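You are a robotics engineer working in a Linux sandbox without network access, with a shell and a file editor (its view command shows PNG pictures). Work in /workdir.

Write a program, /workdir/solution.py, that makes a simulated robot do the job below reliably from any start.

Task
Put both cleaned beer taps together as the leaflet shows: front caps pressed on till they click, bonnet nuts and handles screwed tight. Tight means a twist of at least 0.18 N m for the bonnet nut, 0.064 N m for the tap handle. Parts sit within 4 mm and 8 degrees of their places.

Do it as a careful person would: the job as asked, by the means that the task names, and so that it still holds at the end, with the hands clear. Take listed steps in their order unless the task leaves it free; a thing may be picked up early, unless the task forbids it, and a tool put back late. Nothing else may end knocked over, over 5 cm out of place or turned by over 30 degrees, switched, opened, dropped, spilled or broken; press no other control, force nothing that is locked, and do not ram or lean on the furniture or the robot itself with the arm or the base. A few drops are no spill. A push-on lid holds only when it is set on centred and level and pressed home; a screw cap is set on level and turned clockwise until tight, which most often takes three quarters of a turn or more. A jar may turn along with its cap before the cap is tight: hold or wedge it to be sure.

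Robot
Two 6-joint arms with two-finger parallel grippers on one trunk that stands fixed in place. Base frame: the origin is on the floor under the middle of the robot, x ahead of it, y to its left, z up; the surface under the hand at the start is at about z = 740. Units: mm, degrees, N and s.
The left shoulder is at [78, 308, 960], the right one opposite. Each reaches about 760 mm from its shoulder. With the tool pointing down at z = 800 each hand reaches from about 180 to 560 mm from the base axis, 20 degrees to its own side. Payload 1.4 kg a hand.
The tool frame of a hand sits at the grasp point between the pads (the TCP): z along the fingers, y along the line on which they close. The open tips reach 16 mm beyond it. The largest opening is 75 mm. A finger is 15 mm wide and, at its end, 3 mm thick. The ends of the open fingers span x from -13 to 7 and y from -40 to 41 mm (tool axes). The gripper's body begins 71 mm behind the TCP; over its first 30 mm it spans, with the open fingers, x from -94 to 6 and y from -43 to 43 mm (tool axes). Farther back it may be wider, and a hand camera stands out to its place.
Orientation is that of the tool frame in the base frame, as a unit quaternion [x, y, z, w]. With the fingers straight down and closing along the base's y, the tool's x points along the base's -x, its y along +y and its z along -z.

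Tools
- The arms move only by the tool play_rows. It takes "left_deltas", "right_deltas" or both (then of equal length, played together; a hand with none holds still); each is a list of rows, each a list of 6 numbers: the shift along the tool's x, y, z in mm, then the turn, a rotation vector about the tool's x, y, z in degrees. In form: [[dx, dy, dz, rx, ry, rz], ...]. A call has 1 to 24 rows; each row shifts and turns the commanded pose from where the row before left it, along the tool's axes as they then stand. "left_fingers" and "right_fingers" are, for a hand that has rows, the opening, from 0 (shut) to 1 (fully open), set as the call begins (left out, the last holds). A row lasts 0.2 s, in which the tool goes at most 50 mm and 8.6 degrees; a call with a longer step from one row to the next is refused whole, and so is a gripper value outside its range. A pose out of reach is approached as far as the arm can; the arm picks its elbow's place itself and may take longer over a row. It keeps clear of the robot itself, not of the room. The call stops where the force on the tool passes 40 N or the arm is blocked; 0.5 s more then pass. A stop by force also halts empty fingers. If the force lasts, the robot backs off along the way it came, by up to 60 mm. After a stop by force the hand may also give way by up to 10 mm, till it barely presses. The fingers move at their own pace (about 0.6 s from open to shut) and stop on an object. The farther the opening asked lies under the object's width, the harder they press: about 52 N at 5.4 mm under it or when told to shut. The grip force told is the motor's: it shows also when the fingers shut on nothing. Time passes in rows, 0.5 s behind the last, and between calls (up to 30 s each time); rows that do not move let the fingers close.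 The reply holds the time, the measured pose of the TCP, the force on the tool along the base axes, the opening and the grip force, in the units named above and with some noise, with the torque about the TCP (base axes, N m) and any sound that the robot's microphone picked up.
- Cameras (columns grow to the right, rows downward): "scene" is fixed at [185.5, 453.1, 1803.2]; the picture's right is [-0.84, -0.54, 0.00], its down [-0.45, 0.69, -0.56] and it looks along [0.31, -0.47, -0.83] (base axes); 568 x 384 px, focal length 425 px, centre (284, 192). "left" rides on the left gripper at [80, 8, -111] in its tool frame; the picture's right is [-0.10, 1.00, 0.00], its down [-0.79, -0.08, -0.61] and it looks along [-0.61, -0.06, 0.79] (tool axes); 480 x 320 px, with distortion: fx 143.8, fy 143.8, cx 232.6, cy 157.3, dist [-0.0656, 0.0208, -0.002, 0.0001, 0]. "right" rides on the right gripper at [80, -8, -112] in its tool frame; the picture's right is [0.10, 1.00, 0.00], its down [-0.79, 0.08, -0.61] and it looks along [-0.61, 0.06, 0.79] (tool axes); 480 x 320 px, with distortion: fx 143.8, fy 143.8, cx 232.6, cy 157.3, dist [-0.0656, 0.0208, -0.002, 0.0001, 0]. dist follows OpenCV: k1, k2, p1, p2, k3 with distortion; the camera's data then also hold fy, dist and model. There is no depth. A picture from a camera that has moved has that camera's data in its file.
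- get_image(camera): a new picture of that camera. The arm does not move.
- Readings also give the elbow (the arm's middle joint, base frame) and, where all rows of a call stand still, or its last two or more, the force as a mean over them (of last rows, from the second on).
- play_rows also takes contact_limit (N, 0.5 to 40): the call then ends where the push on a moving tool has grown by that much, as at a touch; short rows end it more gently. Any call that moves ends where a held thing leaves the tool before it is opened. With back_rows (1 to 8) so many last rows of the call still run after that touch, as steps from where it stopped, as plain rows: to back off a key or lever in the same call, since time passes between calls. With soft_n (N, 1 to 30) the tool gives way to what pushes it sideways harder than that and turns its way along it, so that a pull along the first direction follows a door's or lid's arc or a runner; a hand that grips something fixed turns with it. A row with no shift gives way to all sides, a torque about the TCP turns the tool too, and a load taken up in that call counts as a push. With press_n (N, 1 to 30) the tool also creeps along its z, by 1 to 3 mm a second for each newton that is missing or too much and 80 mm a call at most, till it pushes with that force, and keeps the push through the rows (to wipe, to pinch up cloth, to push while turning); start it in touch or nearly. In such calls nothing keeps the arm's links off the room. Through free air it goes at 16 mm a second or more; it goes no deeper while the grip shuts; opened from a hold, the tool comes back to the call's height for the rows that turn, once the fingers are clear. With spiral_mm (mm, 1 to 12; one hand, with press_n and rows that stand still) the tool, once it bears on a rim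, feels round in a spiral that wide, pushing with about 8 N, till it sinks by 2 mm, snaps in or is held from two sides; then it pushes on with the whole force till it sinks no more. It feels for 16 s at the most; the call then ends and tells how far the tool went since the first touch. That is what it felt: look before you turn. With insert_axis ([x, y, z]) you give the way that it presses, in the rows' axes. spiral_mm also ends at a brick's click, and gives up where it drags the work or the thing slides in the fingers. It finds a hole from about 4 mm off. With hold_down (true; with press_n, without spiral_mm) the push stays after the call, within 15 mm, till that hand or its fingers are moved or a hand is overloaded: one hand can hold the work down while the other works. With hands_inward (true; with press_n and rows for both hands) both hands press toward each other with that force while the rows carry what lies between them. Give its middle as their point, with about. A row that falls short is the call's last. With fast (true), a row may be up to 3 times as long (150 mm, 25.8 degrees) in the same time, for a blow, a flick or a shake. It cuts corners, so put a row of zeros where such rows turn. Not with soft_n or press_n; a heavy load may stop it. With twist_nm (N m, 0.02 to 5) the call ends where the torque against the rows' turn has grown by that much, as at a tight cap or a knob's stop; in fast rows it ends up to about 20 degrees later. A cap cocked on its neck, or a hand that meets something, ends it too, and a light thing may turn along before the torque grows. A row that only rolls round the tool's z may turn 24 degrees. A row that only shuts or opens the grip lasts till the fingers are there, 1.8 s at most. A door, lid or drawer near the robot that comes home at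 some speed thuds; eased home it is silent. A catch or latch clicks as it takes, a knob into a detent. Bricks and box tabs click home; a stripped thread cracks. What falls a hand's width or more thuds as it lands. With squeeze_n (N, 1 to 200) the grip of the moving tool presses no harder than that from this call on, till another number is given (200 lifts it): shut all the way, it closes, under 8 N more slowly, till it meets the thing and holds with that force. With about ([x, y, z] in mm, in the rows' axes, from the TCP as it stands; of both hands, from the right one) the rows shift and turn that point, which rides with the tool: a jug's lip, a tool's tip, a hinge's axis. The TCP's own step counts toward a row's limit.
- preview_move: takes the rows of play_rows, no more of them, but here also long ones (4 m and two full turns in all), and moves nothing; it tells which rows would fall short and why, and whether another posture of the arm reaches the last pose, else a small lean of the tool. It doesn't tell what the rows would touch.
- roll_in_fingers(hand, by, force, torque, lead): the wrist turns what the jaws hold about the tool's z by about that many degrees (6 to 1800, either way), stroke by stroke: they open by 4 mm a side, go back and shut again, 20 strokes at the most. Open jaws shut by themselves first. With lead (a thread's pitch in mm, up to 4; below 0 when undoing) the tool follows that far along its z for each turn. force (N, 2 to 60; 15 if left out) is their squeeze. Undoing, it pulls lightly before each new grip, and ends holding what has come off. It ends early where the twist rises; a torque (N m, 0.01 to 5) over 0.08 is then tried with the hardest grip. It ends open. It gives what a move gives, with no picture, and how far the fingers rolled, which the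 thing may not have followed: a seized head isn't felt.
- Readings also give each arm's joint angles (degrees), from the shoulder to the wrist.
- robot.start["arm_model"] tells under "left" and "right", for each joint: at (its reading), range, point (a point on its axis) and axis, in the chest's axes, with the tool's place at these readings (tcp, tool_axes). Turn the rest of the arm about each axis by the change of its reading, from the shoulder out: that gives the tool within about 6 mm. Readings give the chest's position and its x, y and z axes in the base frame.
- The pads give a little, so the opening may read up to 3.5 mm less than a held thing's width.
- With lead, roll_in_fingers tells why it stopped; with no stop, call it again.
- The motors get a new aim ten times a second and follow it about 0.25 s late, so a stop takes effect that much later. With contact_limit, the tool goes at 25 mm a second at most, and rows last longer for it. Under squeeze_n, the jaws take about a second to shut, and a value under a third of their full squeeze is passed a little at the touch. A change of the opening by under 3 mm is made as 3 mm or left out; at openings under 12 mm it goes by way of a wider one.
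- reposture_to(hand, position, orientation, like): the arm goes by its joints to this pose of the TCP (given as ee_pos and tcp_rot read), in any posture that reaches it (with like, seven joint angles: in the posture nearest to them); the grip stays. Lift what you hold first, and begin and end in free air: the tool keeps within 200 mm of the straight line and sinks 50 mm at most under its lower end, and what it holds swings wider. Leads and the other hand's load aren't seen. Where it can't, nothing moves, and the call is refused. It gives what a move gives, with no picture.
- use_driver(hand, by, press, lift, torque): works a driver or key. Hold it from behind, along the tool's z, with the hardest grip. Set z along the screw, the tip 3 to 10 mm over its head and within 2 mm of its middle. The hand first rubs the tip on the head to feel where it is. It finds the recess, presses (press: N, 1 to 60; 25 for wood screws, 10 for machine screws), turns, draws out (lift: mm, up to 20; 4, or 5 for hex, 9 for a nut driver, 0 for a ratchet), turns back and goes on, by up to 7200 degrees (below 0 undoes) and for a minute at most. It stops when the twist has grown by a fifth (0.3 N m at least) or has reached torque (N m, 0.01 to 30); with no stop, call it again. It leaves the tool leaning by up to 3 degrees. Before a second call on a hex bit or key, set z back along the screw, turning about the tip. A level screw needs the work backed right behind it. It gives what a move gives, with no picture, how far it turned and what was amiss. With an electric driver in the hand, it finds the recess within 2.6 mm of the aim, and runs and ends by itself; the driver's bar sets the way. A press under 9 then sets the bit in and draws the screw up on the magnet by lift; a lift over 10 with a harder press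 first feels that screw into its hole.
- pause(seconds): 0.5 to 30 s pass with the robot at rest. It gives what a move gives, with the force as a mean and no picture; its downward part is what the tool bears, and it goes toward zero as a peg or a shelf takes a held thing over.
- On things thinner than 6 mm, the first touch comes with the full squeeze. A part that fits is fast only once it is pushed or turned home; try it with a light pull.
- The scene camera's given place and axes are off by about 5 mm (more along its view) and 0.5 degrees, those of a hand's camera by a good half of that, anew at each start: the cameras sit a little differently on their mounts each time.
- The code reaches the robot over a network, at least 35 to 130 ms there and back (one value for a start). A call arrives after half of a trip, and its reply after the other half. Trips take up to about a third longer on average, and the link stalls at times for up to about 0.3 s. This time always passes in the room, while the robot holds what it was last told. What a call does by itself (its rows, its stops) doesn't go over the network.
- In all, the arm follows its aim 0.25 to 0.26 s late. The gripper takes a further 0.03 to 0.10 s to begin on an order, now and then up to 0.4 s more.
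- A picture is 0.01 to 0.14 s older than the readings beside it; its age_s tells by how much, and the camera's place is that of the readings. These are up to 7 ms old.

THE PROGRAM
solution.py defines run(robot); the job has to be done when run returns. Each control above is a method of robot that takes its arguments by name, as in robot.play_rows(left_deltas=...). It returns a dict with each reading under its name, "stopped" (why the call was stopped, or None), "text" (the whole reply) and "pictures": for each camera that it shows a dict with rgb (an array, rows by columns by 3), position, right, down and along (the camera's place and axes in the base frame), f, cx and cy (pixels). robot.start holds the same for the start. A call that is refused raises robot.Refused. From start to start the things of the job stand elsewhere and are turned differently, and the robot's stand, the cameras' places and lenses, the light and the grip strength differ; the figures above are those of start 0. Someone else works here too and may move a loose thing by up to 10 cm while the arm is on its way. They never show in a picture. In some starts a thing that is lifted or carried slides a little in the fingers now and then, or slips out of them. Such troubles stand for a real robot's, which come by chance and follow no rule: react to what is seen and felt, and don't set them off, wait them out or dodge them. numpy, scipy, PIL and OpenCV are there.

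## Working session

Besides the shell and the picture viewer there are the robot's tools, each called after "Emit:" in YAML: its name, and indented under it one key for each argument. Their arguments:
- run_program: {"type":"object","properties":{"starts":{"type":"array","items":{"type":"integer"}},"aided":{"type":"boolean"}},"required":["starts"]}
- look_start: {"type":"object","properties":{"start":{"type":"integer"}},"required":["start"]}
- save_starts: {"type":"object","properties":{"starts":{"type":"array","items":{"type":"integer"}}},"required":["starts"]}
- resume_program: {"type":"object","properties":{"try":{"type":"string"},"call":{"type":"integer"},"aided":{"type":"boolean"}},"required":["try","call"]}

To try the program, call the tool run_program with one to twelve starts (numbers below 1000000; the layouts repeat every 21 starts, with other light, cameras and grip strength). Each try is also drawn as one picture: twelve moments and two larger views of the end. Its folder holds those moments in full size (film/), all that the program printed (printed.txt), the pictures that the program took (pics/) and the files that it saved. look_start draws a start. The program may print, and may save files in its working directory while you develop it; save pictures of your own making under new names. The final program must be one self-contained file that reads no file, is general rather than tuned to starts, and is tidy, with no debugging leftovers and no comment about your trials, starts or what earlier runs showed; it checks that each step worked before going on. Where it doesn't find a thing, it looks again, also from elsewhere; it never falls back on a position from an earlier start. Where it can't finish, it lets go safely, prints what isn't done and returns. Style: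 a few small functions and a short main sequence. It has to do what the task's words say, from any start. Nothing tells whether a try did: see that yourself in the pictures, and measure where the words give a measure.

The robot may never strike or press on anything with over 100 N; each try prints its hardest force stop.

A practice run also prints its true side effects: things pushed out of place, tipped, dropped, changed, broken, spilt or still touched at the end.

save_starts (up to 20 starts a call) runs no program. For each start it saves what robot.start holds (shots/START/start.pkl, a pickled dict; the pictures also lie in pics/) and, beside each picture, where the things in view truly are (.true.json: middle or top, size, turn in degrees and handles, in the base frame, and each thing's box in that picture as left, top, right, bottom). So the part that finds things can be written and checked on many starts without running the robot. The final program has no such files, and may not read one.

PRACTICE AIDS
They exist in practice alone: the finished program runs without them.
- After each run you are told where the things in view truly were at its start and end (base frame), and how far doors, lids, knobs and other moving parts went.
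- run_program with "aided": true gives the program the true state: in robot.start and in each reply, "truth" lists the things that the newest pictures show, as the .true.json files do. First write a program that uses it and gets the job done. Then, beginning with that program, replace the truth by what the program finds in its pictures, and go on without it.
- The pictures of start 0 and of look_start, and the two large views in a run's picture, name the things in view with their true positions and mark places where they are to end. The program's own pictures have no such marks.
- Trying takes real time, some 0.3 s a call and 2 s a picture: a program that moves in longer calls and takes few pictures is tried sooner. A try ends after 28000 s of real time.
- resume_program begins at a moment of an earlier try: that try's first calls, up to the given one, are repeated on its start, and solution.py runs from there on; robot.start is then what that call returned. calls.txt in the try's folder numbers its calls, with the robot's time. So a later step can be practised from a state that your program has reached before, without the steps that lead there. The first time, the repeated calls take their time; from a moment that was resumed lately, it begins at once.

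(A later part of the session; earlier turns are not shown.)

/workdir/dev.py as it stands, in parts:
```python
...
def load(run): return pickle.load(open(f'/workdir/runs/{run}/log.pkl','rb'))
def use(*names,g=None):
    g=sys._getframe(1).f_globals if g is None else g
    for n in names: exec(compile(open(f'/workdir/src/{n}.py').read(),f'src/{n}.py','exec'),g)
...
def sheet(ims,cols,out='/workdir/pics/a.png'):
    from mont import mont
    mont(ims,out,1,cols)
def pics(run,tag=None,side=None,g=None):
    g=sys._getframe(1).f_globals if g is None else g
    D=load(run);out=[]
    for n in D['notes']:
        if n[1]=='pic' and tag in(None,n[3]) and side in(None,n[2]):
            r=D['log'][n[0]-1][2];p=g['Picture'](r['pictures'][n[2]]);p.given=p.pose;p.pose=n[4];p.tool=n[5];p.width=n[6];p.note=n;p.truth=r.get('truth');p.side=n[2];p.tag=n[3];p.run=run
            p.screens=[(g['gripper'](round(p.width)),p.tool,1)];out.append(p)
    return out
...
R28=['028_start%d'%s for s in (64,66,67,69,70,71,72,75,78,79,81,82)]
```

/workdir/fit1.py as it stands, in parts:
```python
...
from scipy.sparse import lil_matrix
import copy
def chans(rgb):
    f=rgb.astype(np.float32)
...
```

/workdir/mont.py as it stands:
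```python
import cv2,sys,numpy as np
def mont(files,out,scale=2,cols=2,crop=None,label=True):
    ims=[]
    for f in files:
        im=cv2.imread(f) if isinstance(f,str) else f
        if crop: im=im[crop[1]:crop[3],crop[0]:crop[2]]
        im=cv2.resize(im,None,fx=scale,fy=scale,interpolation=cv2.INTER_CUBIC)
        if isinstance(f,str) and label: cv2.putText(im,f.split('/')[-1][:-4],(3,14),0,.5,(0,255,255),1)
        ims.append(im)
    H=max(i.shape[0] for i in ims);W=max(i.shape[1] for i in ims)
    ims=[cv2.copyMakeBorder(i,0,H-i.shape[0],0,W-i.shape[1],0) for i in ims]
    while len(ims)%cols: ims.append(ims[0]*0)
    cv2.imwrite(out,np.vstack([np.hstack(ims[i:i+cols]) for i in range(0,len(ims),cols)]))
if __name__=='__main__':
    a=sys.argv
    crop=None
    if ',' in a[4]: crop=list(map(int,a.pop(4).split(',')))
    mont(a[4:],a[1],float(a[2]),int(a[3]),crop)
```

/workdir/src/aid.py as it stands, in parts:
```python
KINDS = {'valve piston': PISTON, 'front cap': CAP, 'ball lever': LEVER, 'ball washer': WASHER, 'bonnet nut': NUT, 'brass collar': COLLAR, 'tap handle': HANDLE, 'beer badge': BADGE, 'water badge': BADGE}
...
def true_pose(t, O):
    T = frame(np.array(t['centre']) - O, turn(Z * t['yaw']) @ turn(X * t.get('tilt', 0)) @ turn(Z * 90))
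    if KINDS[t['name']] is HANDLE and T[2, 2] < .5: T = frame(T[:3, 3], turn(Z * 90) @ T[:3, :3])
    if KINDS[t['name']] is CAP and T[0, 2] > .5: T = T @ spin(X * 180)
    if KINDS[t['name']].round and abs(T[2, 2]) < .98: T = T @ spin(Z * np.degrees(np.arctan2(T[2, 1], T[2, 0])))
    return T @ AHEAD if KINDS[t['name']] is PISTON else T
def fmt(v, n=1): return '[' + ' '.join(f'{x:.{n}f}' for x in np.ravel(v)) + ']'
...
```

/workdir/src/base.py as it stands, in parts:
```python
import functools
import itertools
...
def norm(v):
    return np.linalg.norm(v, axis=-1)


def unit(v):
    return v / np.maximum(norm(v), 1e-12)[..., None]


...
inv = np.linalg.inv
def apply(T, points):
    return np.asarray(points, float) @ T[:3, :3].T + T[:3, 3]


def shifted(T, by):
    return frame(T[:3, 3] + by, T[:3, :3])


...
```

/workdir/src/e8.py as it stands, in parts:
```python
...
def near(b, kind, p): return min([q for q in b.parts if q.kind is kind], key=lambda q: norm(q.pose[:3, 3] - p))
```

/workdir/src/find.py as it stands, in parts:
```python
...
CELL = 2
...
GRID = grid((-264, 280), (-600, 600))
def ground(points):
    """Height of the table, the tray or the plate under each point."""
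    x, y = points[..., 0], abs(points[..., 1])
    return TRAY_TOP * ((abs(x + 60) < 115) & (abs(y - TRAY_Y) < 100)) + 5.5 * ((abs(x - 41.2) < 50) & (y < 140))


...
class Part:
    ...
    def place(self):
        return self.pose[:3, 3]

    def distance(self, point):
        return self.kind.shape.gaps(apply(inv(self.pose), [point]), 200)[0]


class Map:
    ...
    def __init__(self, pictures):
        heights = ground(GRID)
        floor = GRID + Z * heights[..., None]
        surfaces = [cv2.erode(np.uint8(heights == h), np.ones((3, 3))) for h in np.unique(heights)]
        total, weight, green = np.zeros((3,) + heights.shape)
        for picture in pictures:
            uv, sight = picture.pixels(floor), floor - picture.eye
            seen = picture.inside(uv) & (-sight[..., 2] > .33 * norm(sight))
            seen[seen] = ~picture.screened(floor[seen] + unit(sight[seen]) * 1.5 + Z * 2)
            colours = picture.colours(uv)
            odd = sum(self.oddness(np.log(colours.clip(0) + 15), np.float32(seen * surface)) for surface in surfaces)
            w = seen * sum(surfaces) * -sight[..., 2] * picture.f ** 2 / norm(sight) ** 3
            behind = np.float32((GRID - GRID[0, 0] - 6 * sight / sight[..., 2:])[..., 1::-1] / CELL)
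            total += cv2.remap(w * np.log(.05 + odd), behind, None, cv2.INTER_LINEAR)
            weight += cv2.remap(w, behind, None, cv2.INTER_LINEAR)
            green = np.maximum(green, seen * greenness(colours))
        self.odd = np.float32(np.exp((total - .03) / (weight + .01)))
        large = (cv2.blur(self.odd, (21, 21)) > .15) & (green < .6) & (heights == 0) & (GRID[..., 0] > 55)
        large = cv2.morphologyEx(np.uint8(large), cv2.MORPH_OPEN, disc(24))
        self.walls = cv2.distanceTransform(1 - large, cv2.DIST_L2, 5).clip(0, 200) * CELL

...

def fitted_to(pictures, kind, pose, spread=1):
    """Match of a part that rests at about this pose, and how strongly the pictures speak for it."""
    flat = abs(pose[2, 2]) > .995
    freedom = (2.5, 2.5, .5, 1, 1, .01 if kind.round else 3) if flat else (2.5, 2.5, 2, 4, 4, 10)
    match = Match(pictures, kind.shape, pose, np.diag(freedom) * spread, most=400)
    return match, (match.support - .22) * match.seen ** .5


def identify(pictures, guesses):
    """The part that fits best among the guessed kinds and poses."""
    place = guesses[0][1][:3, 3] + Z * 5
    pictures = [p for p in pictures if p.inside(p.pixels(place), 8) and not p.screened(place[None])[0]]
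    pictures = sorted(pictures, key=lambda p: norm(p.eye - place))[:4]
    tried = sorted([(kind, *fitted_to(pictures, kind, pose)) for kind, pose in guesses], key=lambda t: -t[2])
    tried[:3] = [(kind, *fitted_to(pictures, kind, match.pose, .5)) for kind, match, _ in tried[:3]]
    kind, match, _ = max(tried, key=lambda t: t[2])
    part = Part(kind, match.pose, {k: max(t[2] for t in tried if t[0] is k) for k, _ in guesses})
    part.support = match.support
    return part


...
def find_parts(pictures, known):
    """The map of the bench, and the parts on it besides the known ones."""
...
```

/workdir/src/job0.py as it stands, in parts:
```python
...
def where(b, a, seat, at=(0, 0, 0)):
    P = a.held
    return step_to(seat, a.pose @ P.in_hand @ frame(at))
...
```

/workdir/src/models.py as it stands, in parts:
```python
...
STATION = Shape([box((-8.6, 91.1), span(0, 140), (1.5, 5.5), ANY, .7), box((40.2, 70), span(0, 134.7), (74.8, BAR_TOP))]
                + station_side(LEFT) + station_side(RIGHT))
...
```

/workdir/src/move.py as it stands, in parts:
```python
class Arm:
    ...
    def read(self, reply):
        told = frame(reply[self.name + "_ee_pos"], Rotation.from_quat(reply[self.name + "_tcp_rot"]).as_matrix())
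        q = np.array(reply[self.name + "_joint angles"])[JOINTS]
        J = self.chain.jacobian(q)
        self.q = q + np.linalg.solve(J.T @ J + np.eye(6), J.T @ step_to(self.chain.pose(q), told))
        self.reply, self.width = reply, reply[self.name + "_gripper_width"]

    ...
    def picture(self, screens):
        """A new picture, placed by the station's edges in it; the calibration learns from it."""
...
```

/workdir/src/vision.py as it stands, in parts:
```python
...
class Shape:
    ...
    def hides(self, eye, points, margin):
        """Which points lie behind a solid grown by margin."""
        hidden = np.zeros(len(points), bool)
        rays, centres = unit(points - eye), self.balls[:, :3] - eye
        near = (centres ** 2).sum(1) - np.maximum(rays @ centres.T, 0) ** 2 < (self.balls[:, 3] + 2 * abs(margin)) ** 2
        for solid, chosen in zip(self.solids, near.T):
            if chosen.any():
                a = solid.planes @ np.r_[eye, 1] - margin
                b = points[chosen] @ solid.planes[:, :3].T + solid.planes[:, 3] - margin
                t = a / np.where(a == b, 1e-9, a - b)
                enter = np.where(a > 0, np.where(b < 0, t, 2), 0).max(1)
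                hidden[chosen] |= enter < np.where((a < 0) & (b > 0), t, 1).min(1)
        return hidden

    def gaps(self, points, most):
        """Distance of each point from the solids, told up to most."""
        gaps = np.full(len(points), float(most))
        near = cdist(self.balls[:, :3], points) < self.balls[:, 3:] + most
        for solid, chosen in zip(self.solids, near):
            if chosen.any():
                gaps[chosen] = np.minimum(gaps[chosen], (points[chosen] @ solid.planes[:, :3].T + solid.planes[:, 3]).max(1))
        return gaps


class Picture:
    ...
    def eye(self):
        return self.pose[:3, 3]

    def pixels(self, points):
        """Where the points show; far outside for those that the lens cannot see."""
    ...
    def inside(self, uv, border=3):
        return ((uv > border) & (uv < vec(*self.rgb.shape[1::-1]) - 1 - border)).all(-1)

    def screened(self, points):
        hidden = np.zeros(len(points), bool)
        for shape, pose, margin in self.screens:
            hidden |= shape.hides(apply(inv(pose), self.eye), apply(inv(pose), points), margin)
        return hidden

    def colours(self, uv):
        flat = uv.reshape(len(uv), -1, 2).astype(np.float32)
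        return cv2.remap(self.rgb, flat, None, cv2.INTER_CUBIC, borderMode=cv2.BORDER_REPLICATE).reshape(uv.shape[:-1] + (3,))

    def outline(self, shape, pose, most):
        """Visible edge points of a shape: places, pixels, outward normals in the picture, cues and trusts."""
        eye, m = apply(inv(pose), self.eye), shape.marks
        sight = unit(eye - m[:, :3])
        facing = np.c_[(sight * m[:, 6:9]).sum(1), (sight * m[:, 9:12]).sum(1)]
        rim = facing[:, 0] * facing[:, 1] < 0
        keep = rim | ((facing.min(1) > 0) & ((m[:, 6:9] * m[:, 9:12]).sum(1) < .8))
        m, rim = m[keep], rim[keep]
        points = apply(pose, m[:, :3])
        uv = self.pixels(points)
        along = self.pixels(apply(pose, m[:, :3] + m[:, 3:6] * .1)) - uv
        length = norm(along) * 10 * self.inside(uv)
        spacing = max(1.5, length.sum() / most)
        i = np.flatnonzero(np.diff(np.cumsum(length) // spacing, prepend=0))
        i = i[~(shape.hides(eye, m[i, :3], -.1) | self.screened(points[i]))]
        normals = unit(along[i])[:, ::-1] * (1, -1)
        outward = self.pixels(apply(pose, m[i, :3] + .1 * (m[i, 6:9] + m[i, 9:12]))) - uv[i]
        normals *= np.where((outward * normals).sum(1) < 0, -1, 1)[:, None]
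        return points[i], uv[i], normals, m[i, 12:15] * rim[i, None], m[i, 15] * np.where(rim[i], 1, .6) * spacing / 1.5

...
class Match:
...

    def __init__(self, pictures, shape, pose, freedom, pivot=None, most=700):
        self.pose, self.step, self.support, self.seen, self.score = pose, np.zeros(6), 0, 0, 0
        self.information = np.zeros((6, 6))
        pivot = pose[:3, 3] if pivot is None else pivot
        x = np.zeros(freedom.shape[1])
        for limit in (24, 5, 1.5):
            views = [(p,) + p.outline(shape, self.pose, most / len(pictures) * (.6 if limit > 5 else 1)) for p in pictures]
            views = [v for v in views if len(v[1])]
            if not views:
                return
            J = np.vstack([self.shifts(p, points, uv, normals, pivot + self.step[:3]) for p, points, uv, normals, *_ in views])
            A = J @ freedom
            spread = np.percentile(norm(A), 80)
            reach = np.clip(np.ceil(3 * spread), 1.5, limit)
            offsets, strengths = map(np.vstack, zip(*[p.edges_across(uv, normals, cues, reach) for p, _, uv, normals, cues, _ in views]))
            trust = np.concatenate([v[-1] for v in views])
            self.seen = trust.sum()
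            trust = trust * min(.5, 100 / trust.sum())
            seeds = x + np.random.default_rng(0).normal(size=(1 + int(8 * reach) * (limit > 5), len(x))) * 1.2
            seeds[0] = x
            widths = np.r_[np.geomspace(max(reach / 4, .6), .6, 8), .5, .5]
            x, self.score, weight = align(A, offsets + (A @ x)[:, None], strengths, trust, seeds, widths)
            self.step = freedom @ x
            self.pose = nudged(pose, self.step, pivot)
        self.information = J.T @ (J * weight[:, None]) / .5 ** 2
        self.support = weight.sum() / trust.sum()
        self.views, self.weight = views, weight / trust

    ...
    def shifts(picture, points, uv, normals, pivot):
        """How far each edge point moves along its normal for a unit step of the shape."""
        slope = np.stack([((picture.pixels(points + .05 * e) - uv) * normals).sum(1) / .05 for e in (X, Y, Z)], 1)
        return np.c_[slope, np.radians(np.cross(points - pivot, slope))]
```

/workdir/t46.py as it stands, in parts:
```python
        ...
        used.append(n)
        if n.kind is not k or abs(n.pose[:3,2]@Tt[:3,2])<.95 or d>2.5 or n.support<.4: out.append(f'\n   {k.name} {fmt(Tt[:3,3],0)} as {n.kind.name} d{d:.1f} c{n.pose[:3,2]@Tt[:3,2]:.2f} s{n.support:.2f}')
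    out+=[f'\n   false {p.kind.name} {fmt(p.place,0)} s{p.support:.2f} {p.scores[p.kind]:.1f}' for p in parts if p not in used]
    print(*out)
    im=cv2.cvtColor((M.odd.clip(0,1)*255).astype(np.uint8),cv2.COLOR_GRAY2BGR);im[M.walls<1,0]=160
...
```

View /workdir/pics/a.png

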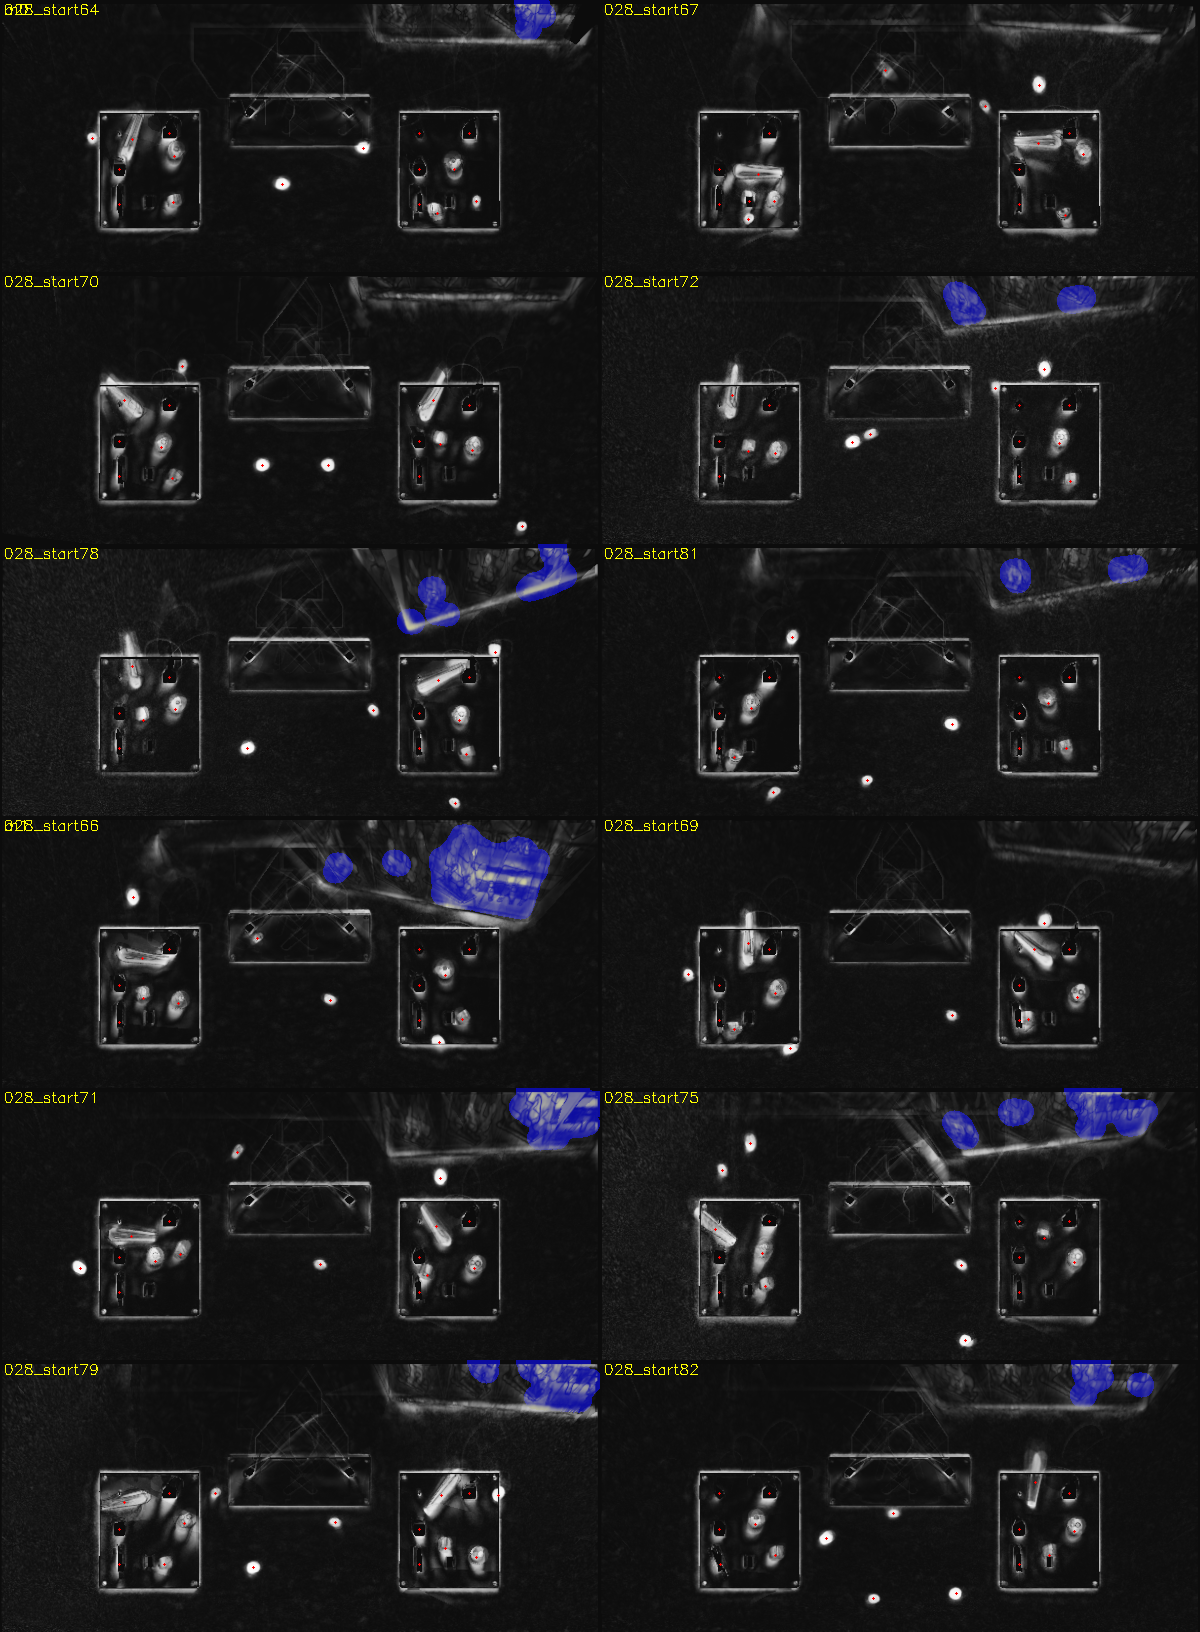

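```bash
cd /workdir; export OMP_NUM_THREADS=1 OPENBLAS_NUM_THREADS=1
cat > t47.py <<'EOF'
from dev import *
use('base','vision','models','arm','move','find','bench','aid')
import cProfile,pstats
run=R28[0];P=[p for p in pics(run) if p.tag in('home2','survey')]
for p in P: p.screens.append((STATION,np.eye(4),-1))
cProfile.run('find_parts(P,[])','/tmp/p');pstats.Stats('/tmp/p').sort_stats('tottime').print_stats(22)
EOF
python3 t47.py | cut -c1-150 | tail -32
```

```text
Sat Dec 26 21:07:44 2026    /tmp/p

         26981782 function calls (26981780 primitive calls) in 58.056 seconds

   Ordered by: internal time
   List reduced from 256 to 22 due to restriction <22>

   ncalls  tottime  percall  cumtime  percall filename:lineno(function)
  1991304   11.877    0.000   11.877    0.000 {method 'reduce' of 'numpy.ufunc' objects}
   218342    8.693    0.000   16.322    0.000 src/vision.py:50(hides)
     3102    3.988    0.001    8.639    0.003 src/vision.py:149(align)
    69917    2.933    0.000    3.522    0.000 src/vision.py:88(pixels)
    11577    2.527    0.000    9.604    0.001 src/vision.py:132(edges_across)
    11577    2.384    0.000   30.332    0.003 src/vision.py:112(outline)
   461716    1.996    0.000    2.122    0.000 src/base.py:50(apply)
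    11616    1.654    0.000    1.654    0.000 {remap}
   241509    0.941    0.000    3.415    0.000 src/base.py:24(unit)
    11828    0.816    0.000   21.033    0.002 src/vision.py:102(screened)
     1034    0.750    0.001   53.919    0.052 src/vision.py:169(__init__)
  1052327    0.491    0.000    2.194    0.000 {method 'any' of 'numpy.ndarray' objects}
    11577    0.345    0.000    2.852    0.000 src/vision.py:197(shifts)
       39    0.302    0.008    1.140    0.029 src/find.py:77(oddness)
```

```bash
cd /workdir; export OMP_NUM_THREADS=1 OPENBLAS_NUM_THREADS=1
python3 - <<'EOF'
s=open('src/base.py').read()
s=s.replace("    return np.linalg.norm(v, axis=-1)","    return np.sqrt(np.einsum(\"...i,...i\", v, v))")
s=s.replace("import functools","import copy\nimport functools")
open('src/base.py','w').write(s)
s=open('src/vision.py').read()
s=s.replace("""        for solid, chosen in zip(self.solids, near.T):
            if chosen.any():
                a = solid.planes @ np.r_[eye, 1] - margin
                b = points[chosen] @ solid.planes[:, :3].T + solid.planes[:, 3] - margin
                t = a / np.where(a == b, 1e-9, a - b)
                enter = np.where(a > 0, np.where(b < 0, t, 2), 0).max(1)
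                hidden[chosen] |= enter < np.where((a < 0) & (b > 0), t, 1).min(1)
        return hidden
""","""        for i in np.flatnonzero(near.any(0)):
            planes, chosen = self.solids[i].planes, near[:, i]
            a = (planes[:, :3] @ eye + planes[:, 3] - margin)[:, None]
            b = planes[:, :3] @ points[chosen].T + planes[:, 3:] - margin
            t = a / (a - b + 1e-9)
            enter = np.where(a > 0, np.where(b < 0, t, 2), 0).max(0)
            hidden[chosen] |= enter < np.where((a < 0) & (b > 0), t, 1).min(0)
        return hidden
""")
s=s.replace("""        for solid, chosen in zip(self.solids, near):
            if chosen.any():
                gaps[chosen] = np.minimum(gaps[chosen], (points[chosen] @ solid.planes[:, :3].T + solid.planes[:, 3]).max(1))
""","""        for i in np.flatnonzero(near.any(1)):
            planes, chosen = self.solids[i].planes, near[i]
            gaps[chosen] = np.minimum(gaps[chosen], (planes[:, :3] @ points[chosen].T + planes[:, 3:]).max(0))
""")
s=s.replace("""            hidden |= shape.hides(apply(inv(pose), self.eye), apply(inv(pose), points), margin)
        return hidden
""","""            hidden |= shape.hides(local(pose, self.eye), local(pose, points), margin)
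        return hidden

    def toward(self, point, radius):
        \"\"\"The picture with only those screens that matter near this point.\"\"\"
        view = copy.copy(self)
        view.screens = [(shape, pose, margin) for shape, pose, margin in self.screens
                        if shape.hides(local(pose, self.eye), local(pose, [point]), radius)[0]]
        return view
""")
s=s.replace("apply(inv(pose), self.eye), shape.marks","local(pose, self.eye), shape.marks")
s=s.replace("""        slope = np.stack([((picture.pixels(points + .05 * e) - uv) * normals).sum(1) / .05 for e in (X, Y, Z)], 1)
""","""        slope = ((picture.pixels(points + .05 * np.eye(3)[:, None]) - uv) * normals).sum(2).T / .05
""")
s=s.replace("pivot=None, most=700):","pivot=None, most=700, limits=(24, 5, 1.5)):").replace("for limit in (24, 5, 1.5):","for limit in limits:")
open('src/vision.py','w').write(s)
s=open('src/base.py').read()
s=s.replace("""def shifted(""","""def local(T, points):
    \"\"\"The points in the frame T.\"\"\"
    return (points - T[:3, 3]) @ T[:3, :3]


def shifted(""")
open('src/base.py','w').write(s)
s=open('src/find.py').read()
s=s.replace("apply(inv(self.pose), [point])","local(self.pose, [point])")
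s=s.replace("""    pictures = sorted(pictures, key=lambda p: norm(p.eye - place))[:4]
    tried = sorted([(kind, *fitted_to(pictures, kind, pose)) for kind, pose in guesses], key=lambda t: -t[2])
    tried[:3] = [(kind, *fitted_to(pictures, kind, match.pose, .5)) for kind, match, _ in tried[:3]]
""","""    pictures = [p.toward(place, 15 + guesses[0][0].half) for p in sorted(pictures, key=lambda p: norm(p.eye - place))[:4]]
    tried = sorted([(kind, *fitted_to(pictures, kind, pose, 1.3, most=240, limits=(12, 2))) for kind, pose in guesses], key=lambda t: -t[2])
    tried[:4] = [(kind, *fitted_to(pictures, kind, match.pose, .6, most=400)) for kind, match, _ in tried[:4]]
""")
s=s.replace("def fitted_to(pictures, kind, pose, spread=1):","def fitted_to(pictures, kind, pose, spread, **options):").replace("np.diag(freedom) * spread, most=400)","np.diag(freedom) * spread, **options)")
s=s.replace("""        large = (cv2.blur(self.odd, (21, 21)) > .15) & (green < .6) & (heights == 0) & (GRID[..., 0] > 55)
""","""        self.green = green
        large = (green < .5) & (heights == 0) & (GRID[..., 0] > 55) & (weight > .01)
""")
open('src/find.py','w').write(s)
EOF
sed -i "s/if p.tag in('home2','survey')\]/if p.tag in('home2','survey') or p.tag=='near' and sys.argv[2]=='near']/; s/abs(n.pose\[:3,2\]@Tt\[:3,2\])<.95/k is not HANDLE and abs(n.pose[:3,2]@Tt[:3,2])<.95/; s/for p in P:\n        for t in p.truth/XX/" t46.py
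python3 - <<'EOF'
s=open('/workdir/t46.py').read()
s=s.replace("""    for p in P:
        for t in p.truth:""","""    for p in [p for p in P if p.tag!='near']:
        for t in p.truth:""")
s=s.replace("""f'\\n   false {p.kind.name} {fmt(p.place,0)} s{p.support:.2f} {p.scores[p.kind]:.1f}' for p in parts if p not in used]""","""f'F {p.kind.name.split()[1]}{fmt(p.place[:2],0)}{p.support:.2f}/{p.scores[p.kind]:.1f}' for p in parts if p not in used];out.insert(3,fmt(sorted(p.scores[p.kind] for p in used)[:5]))""")
open('/workdir/t46.py','w').write(s)
EOF
python3 t46.py 0 near > o0.txt & python3 t46.py 1 near > o1.txt; wait; cat o0.txt o1.txt; python3 mont.py pics/a.png 1 1 pics/m0.png pics/m1.png
```

```text
028_start64 32s 16 [4.7 6.5 6.8 6.9 7.2] 
   MISSED bonnet nut [-34 250 21] 
   MISSED bonnet nut [-59 -309 21] F collar[-2 -341]0.42/2.9 F cap[-76 -242]0.32/2.2 F collar[48 -389]0.33/1.5 F collar[199 -564]0.47/2.6 F nut[-121 367]0.34/1.3 F cap[-82 361]0.31/2.0 F washer[56 -255]0.53/2.1
028_start67 34s 16 [3.3 3.5 4.5 7.0 7.0] 
   MISSED front cap [-123 300 28] 
   MISSED bonnet nut [-124 251 21] 
   MISSED tap handle [-69 283 21] 
   MISSED bonnet nut [-29 -368 21] 
   brass collar [139 28 6] as ball washer d3.7 c1.00 s0.53 F washer[4 253]0.47/2.6 F washer[-72 242]0.38/2.6 F washer[56 355]0.46/1.9
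028_start70 35s 16 [5.1 5.2 5.3 5.3 6.2] 
   MISSED front cap [-133 254 24] 
   MISSED bonnet nut [-72 276 21] 
   MISSED tap handle [23 350 21] 
   MISSED front cap [-66 -282 23] 
   MISSED bonnet nut [-77 -346 21] F collar[5 -335]0.32/1.5 F cap[47 377]0.32/1.9 F washer[72 -293]0.62/2.1 F washer[-71 -238]0.35/1.5 F washer[84 -134]0.30/1.1 F collar[-153 362]0.43/2.4
028_start72 31s 16 [1.9 3.9 4.3 4.5 5.3] 
   MISSED front cap [-79 303 23] 
   MISSED bonnet nut [-84 248 21] 
   bonnet nut [-63 -320 21] as front cap d6.6 c-0.03 s0.35 F collar[80 -133]0.40/2.0 F collar[-2 -336]0.40/2.3 F cap[-73 -238]0.31/1.5 F collar[84 123]0.40/2.4 F washer[89 -102]0.38/1.7 F collar[-130 360]0.49/1.6 F washer[89 -64]0.38/1.8
028_start78 33s 16 [3.2 4.7 6.5 6.6 7.0] 
   brass collar [63 -391 11] as brass collar d1.4 c0.90 s0.61 
   MISSED front cap [-73 313 23] 
   MISSED bonnet nut [-51 248 21] 
   front cap [-142 -333 23] as front cap d2.5 c-1.00 s0.34 
   MISSED bonnet nut [-73 -320 21] F cap[90 342]0.43/2.1 F collar[35 -327]0.34/1.0 F collar[88 -128]0.32/1.3 F collar[46 207]0.31/1.4 F collar[95 -63]0.41/1.5 F collar[91 -0]0.39/1.7 F nut[-120 366]0.30/0.8
028_start81 28s 16 [1.9 3.9 4.8 5.5 6.6] 
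   front cap [-147 330 20] as front cap d6.7 c0.06 s0.31 F cap[-1 260]0.37/2.8 F washer[-63 307]0.35/2.1 F collar[2 -341]0.54/3.1 F collar[-71 -245]0.42/1.9 F washer[-2 370]0.42/2.3 F collar[50 -390]0.33/1.2 F washer[47 -207]0.41/1.6 F washer[-171 364]0.43/2.9
028_start66 33s 16 [3.9 5.0 5.5 5.9 7.9] 
   brass collar [116 333 6] as brass collar d2.5 c1.00 s0.50 
   MISSED front cap [-85 312 23] 
   MISSED bonnet nut [-95 243 21] 
   MISSED tap handle [-6 315 21] 
   MISSED front cap [-128 -326 23] 
   MISSED bonnet nut [-40 -292 21] F washer[-112 246]0.32/1.7 F washer[-1 -345]0.30/1.3 F collar[74 -367]0.36/1.7
028_start69 35s 16 [5.0 6.5 6.5 7.5 7.6] 
   MISSED front cap [-148 330 24] 
   MISSED bonnet nut [-75 248 21] 
   MISSED front cap [-128 -258 23] 
   MISSED bonnet nut [-83 -355 21] F washer[-2 -331]0.30/1.3 F washer[-139 346]0.32/1.8 F collar[93 -128]0.31/1.3 F cap[22 262]0.34/1.2
028_start71 31s 16 [3.1 4.2 4.3 4.6 5.0] 
   MISSED front cap [-54 239 23] 
   MISSED tap handle [-18 336 21] 
   MISSED bonnet nut [-82 -349 21] 
   ball washer [151 125 6] as ball washer d3.6 c1.00 s0.54 F washer[-110 -243]0.44/1.8 F washer[-21 295]0.31/1.5 F collar[85 130]0.32/1.4 F collar[-6 -337]0.47/3.3 F collar[58 96]0.48/2.0
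028_start75 33s 16 [4.7 5.2 5.6 5.9 6.9] 
   front cap [-118 269 23] as front cap d2.7 c-1.00 s0.40 
   MISSED bonnet nut [-52 274 21] 
   MISSED bonnet nut [-69 -349 21] F collar[-10 269]0.39/3.3 F collar[82 -129]0.39/2.0 F washer[-74 278]0.36/2.4 F cap[-147 364]0.32/1.0 F collar[-184 -379]0.30/1.0 F collar[92 -95]0.45/2.2
028_start79 34s 16 [2.2 5.1 6.0 6.2 6.6] 
   MISSED front cap [-130 270 23] 
   MISSED bonnet nut [-48 230 21] 
   MISSED tap handle [-5 350 21] 
   MISSED front cap [-97 -291 23] 
   bonnet nut [-116 -354 21] as front cap d5.7 c1.00 s0.31 F washer[-114 -295]0.32/1.4 F washer[173 -582]0.38/1.7 F cap[-148 367]0.39/1.8 F washer[32 -323]0.40/1.8 F collar[-181 -234]0.32/1.6 F collar[-180 225]0.46/2.9
028_start82 33s 16 [2.6 4.2 5.1 6.4 6.5] 
   front cap [-112 249 23] as front cap d2.3 c-1.00 s0.38 
   MISSED bonnet nut [-50 288 21] 
   MISSED front cap [-112 -299 28] 
   MISSED bonnet nut [-63 -349 21] 
   MISSED tap handle [34 -271 21] F handle[50 -272]0.44/4.9 F washer[-7 -265]0.48/4.7 F collar[0 263]0.34/2.0 F collar[4 -345]0.37/2.0 F washer[-70 357]0.31/1.1 F cap[-136 368]0.40/1.9 F washer[91 -14]0.34/1.2 F collar[58 348]0.67/3.4 F collar[85 131]0.35/1.7
```

View /workdir/pics/a.png

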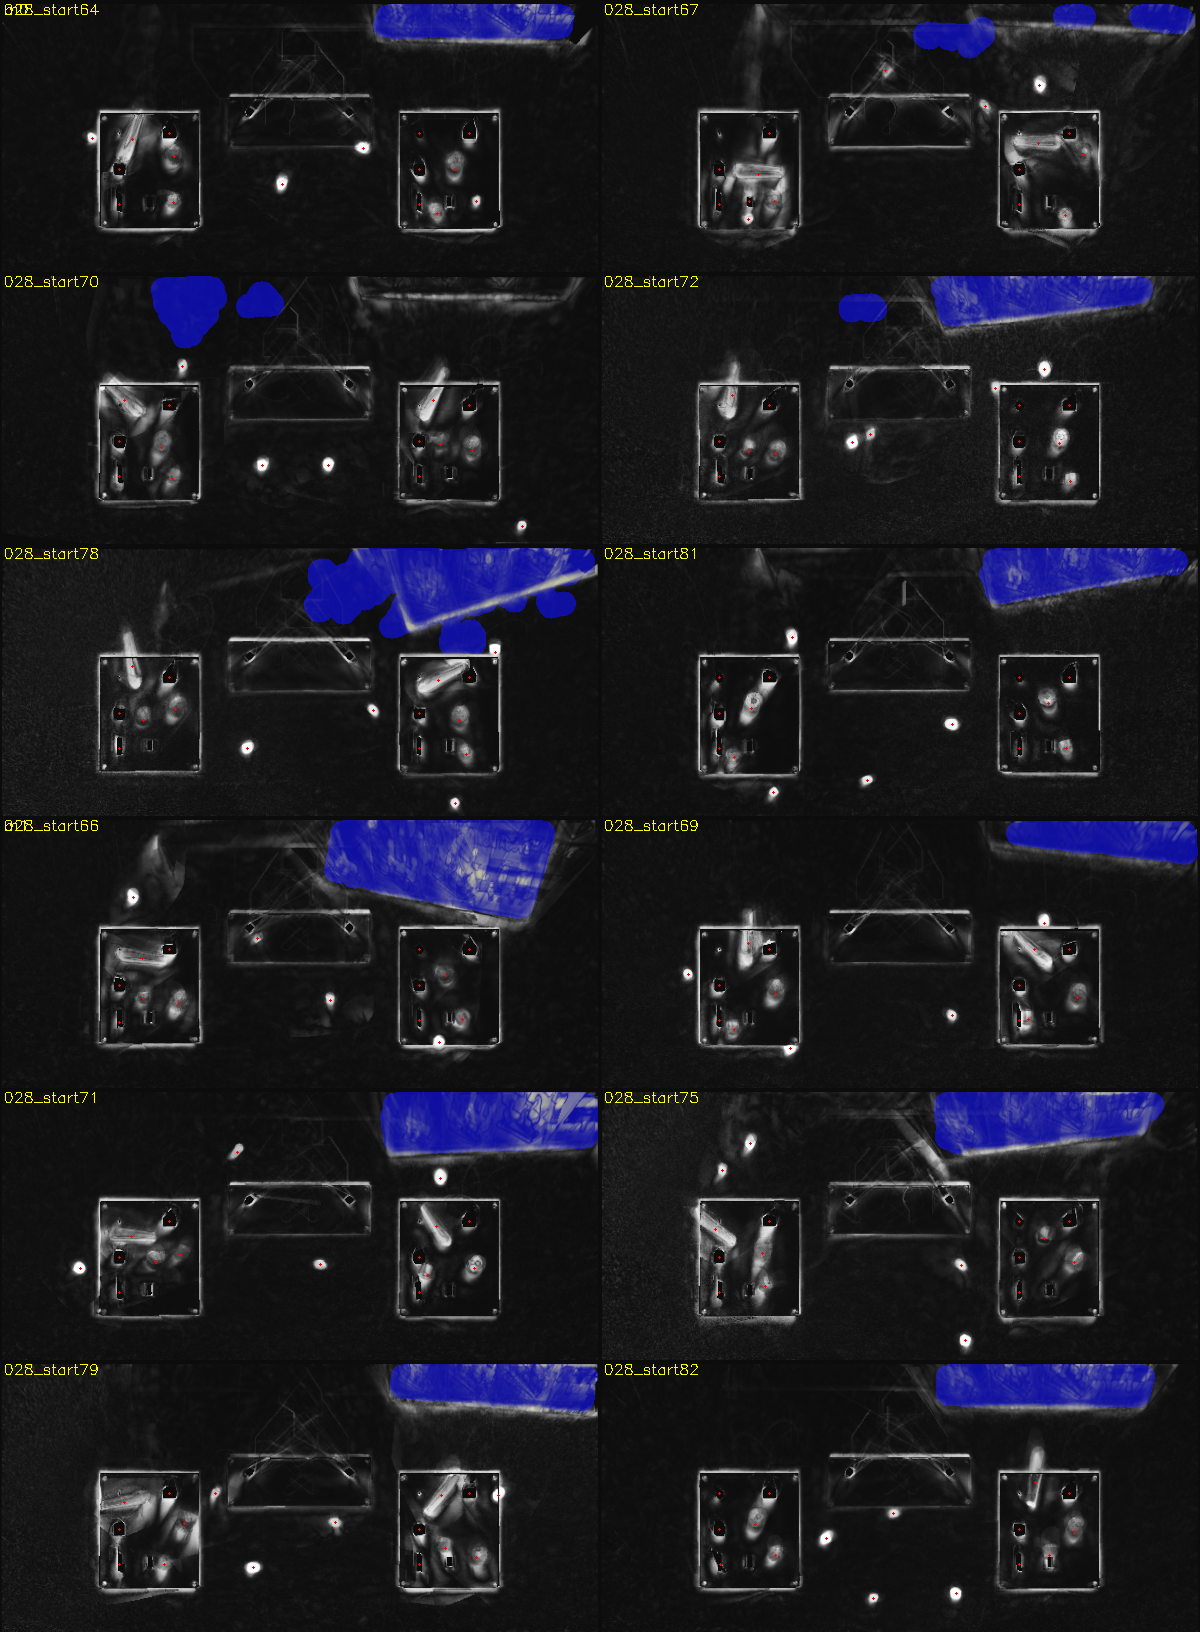

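```bash
cd /workdir; export OMP_NUM_THREADS=1 OPENBLAS_NUM_THREADS=1
cat > t48.py <<'EOF'
from dev import *
use('base','vision','models','arm','move','find','bench','aid')
# cache per-picture ortho colours for experiments
out=[]
for run in R28+['027_start%d'%s for s in (45,46,49,50,51,53,54,57,58,61)]:
    P=[p for p in pics(run) if p.tag in('home2','survey','home')][::1]
    if run[2]=='8': P=[p for p in P if p.tag!='home']
    D=load(run);O=D['notes'][0][2];T={}
    for p in P:
        for t in p.truth:
            if t['name'] in KINDS: T[t['name'],tuple(np.round(t['centre'],-1))]=(KINDS[t['name']].name,true_pose(t,O))
    T=list(T.values());K={k.name:k for k in KINDS.values()}
    for p in P: p.screens+=[(STATION,np.eye(4),-1)]+[(K[k].shape,t,1) for k,t in T if t[2,3]>40 or k=='piston']
    floor=GRID+Z*ground(GRID)[...,None];V=[]
    for p in P:
        uv,sight=p.pixels(floor),floor-p.eye
        seen=p.inside(uv)&(-sight[...,2]>.33*norm(sight))
        seen[seen]=~p.screened(floor[seen]+unit(sight[seen])*1.5+Z*2)
        V.append((p.eye,np.packbits(seen),np.uint8(p.colours(uv).clip(0,255)*seen[...,None])))
    out.append((run,T,V))
pickle.dump(out,open('maps.pkl','wb'))
EOF
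python3 t48.py
cat > t49.py <<'EOF'
from dev import *
use('base','vision','models','arm','move','find','bench','aid')
D=pickle.load(open('maps.pkl','rb'));K={k.name:k for k in KINDS.values()}
heights=ground(GRID);floor=GRID+Z*heights[...,None]
def maps(V,er=3,dark=.6,chroma=9,sat=.25,eps=.05,hs=(6,12),pw=1):
    surfaces=[cv2.erode(np.uint8(heights==h),np.ones((er,er))) for h in np.unique(heights)]
    tot=np.zeros((len(hs),2)+heights.shape)
    for eye,seen,col in V:
        seen=np.unpackbits(seen)[:heights.size].reshape(heights.shape);sight=floor-eye;colours=np.log(np.float32(col)+15);O=0
        for s in surfaces:
            mask=trust=np.float32(seen*s)
            for size in (41,31,21):
                around=cv2.blur(colours*trust[...,None],(size,size))/(cv2.blur(trust,(size,size))[...,None]+1e-6)
                d=colours-around;light=(d[...,0]+d[...,1]+d[...,2])/3
                odd=np.maximum(light,-dark*light)**2+chroma*norm(d-light[...,None])**2
                trust=mask/(1+(odd/.15**2)**2)
            O=O+mask*odd/(odd+sat**2)
        w=seen*sum(surfaces)*(-sight[...,2]/norm(sight))**pw*144**2/norm(sight)**2
        for i,h in enumerate(hs):
            behind=np.float32((GRID-GRID[0,0]-h*sight/sight[...,2:])[...,1::-1]/CELL)
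            tot[i,0]+=cv2.remap(w*np.log(eps+O),behind,None,cv2.INTER_LINEAR);tot[i,1]+=cv2.remap(w,behind,None,cv2.INTER_LINEAR)
    return np.float32(np.exp((tot[:,0]+.01*np.log(eps))/(tot[:,1]+.01)))
if __name__=='__main__':
  ims=[]
  for run,T,V in D[1:12:2]:
    for F in (maps(V,hs=(12,))[0],maps(V,er=5,dark=.3,chroma=16,sat=.2,hs=(12,),pw=3)[0]):
        im=cv2.cvtColor((F.clip(0,1)*255).astype(np.uint8),cv2.COLOR_GRAY2BGR)
        for k,p in T: cv2.circle(im,(int((p[1,3]+600)/2),int((p[0,3]+264)/2)),0,(0,0,255),-1)
        ims+=[cv2.resize(im[::-1,::-1][85:245,a:a+130],None,fx=2.8,fy=2.8) for a in (85,385)]
  sheet(ims[:12],4)
EOF
python3 t49.py
```

```text
(no output)
```

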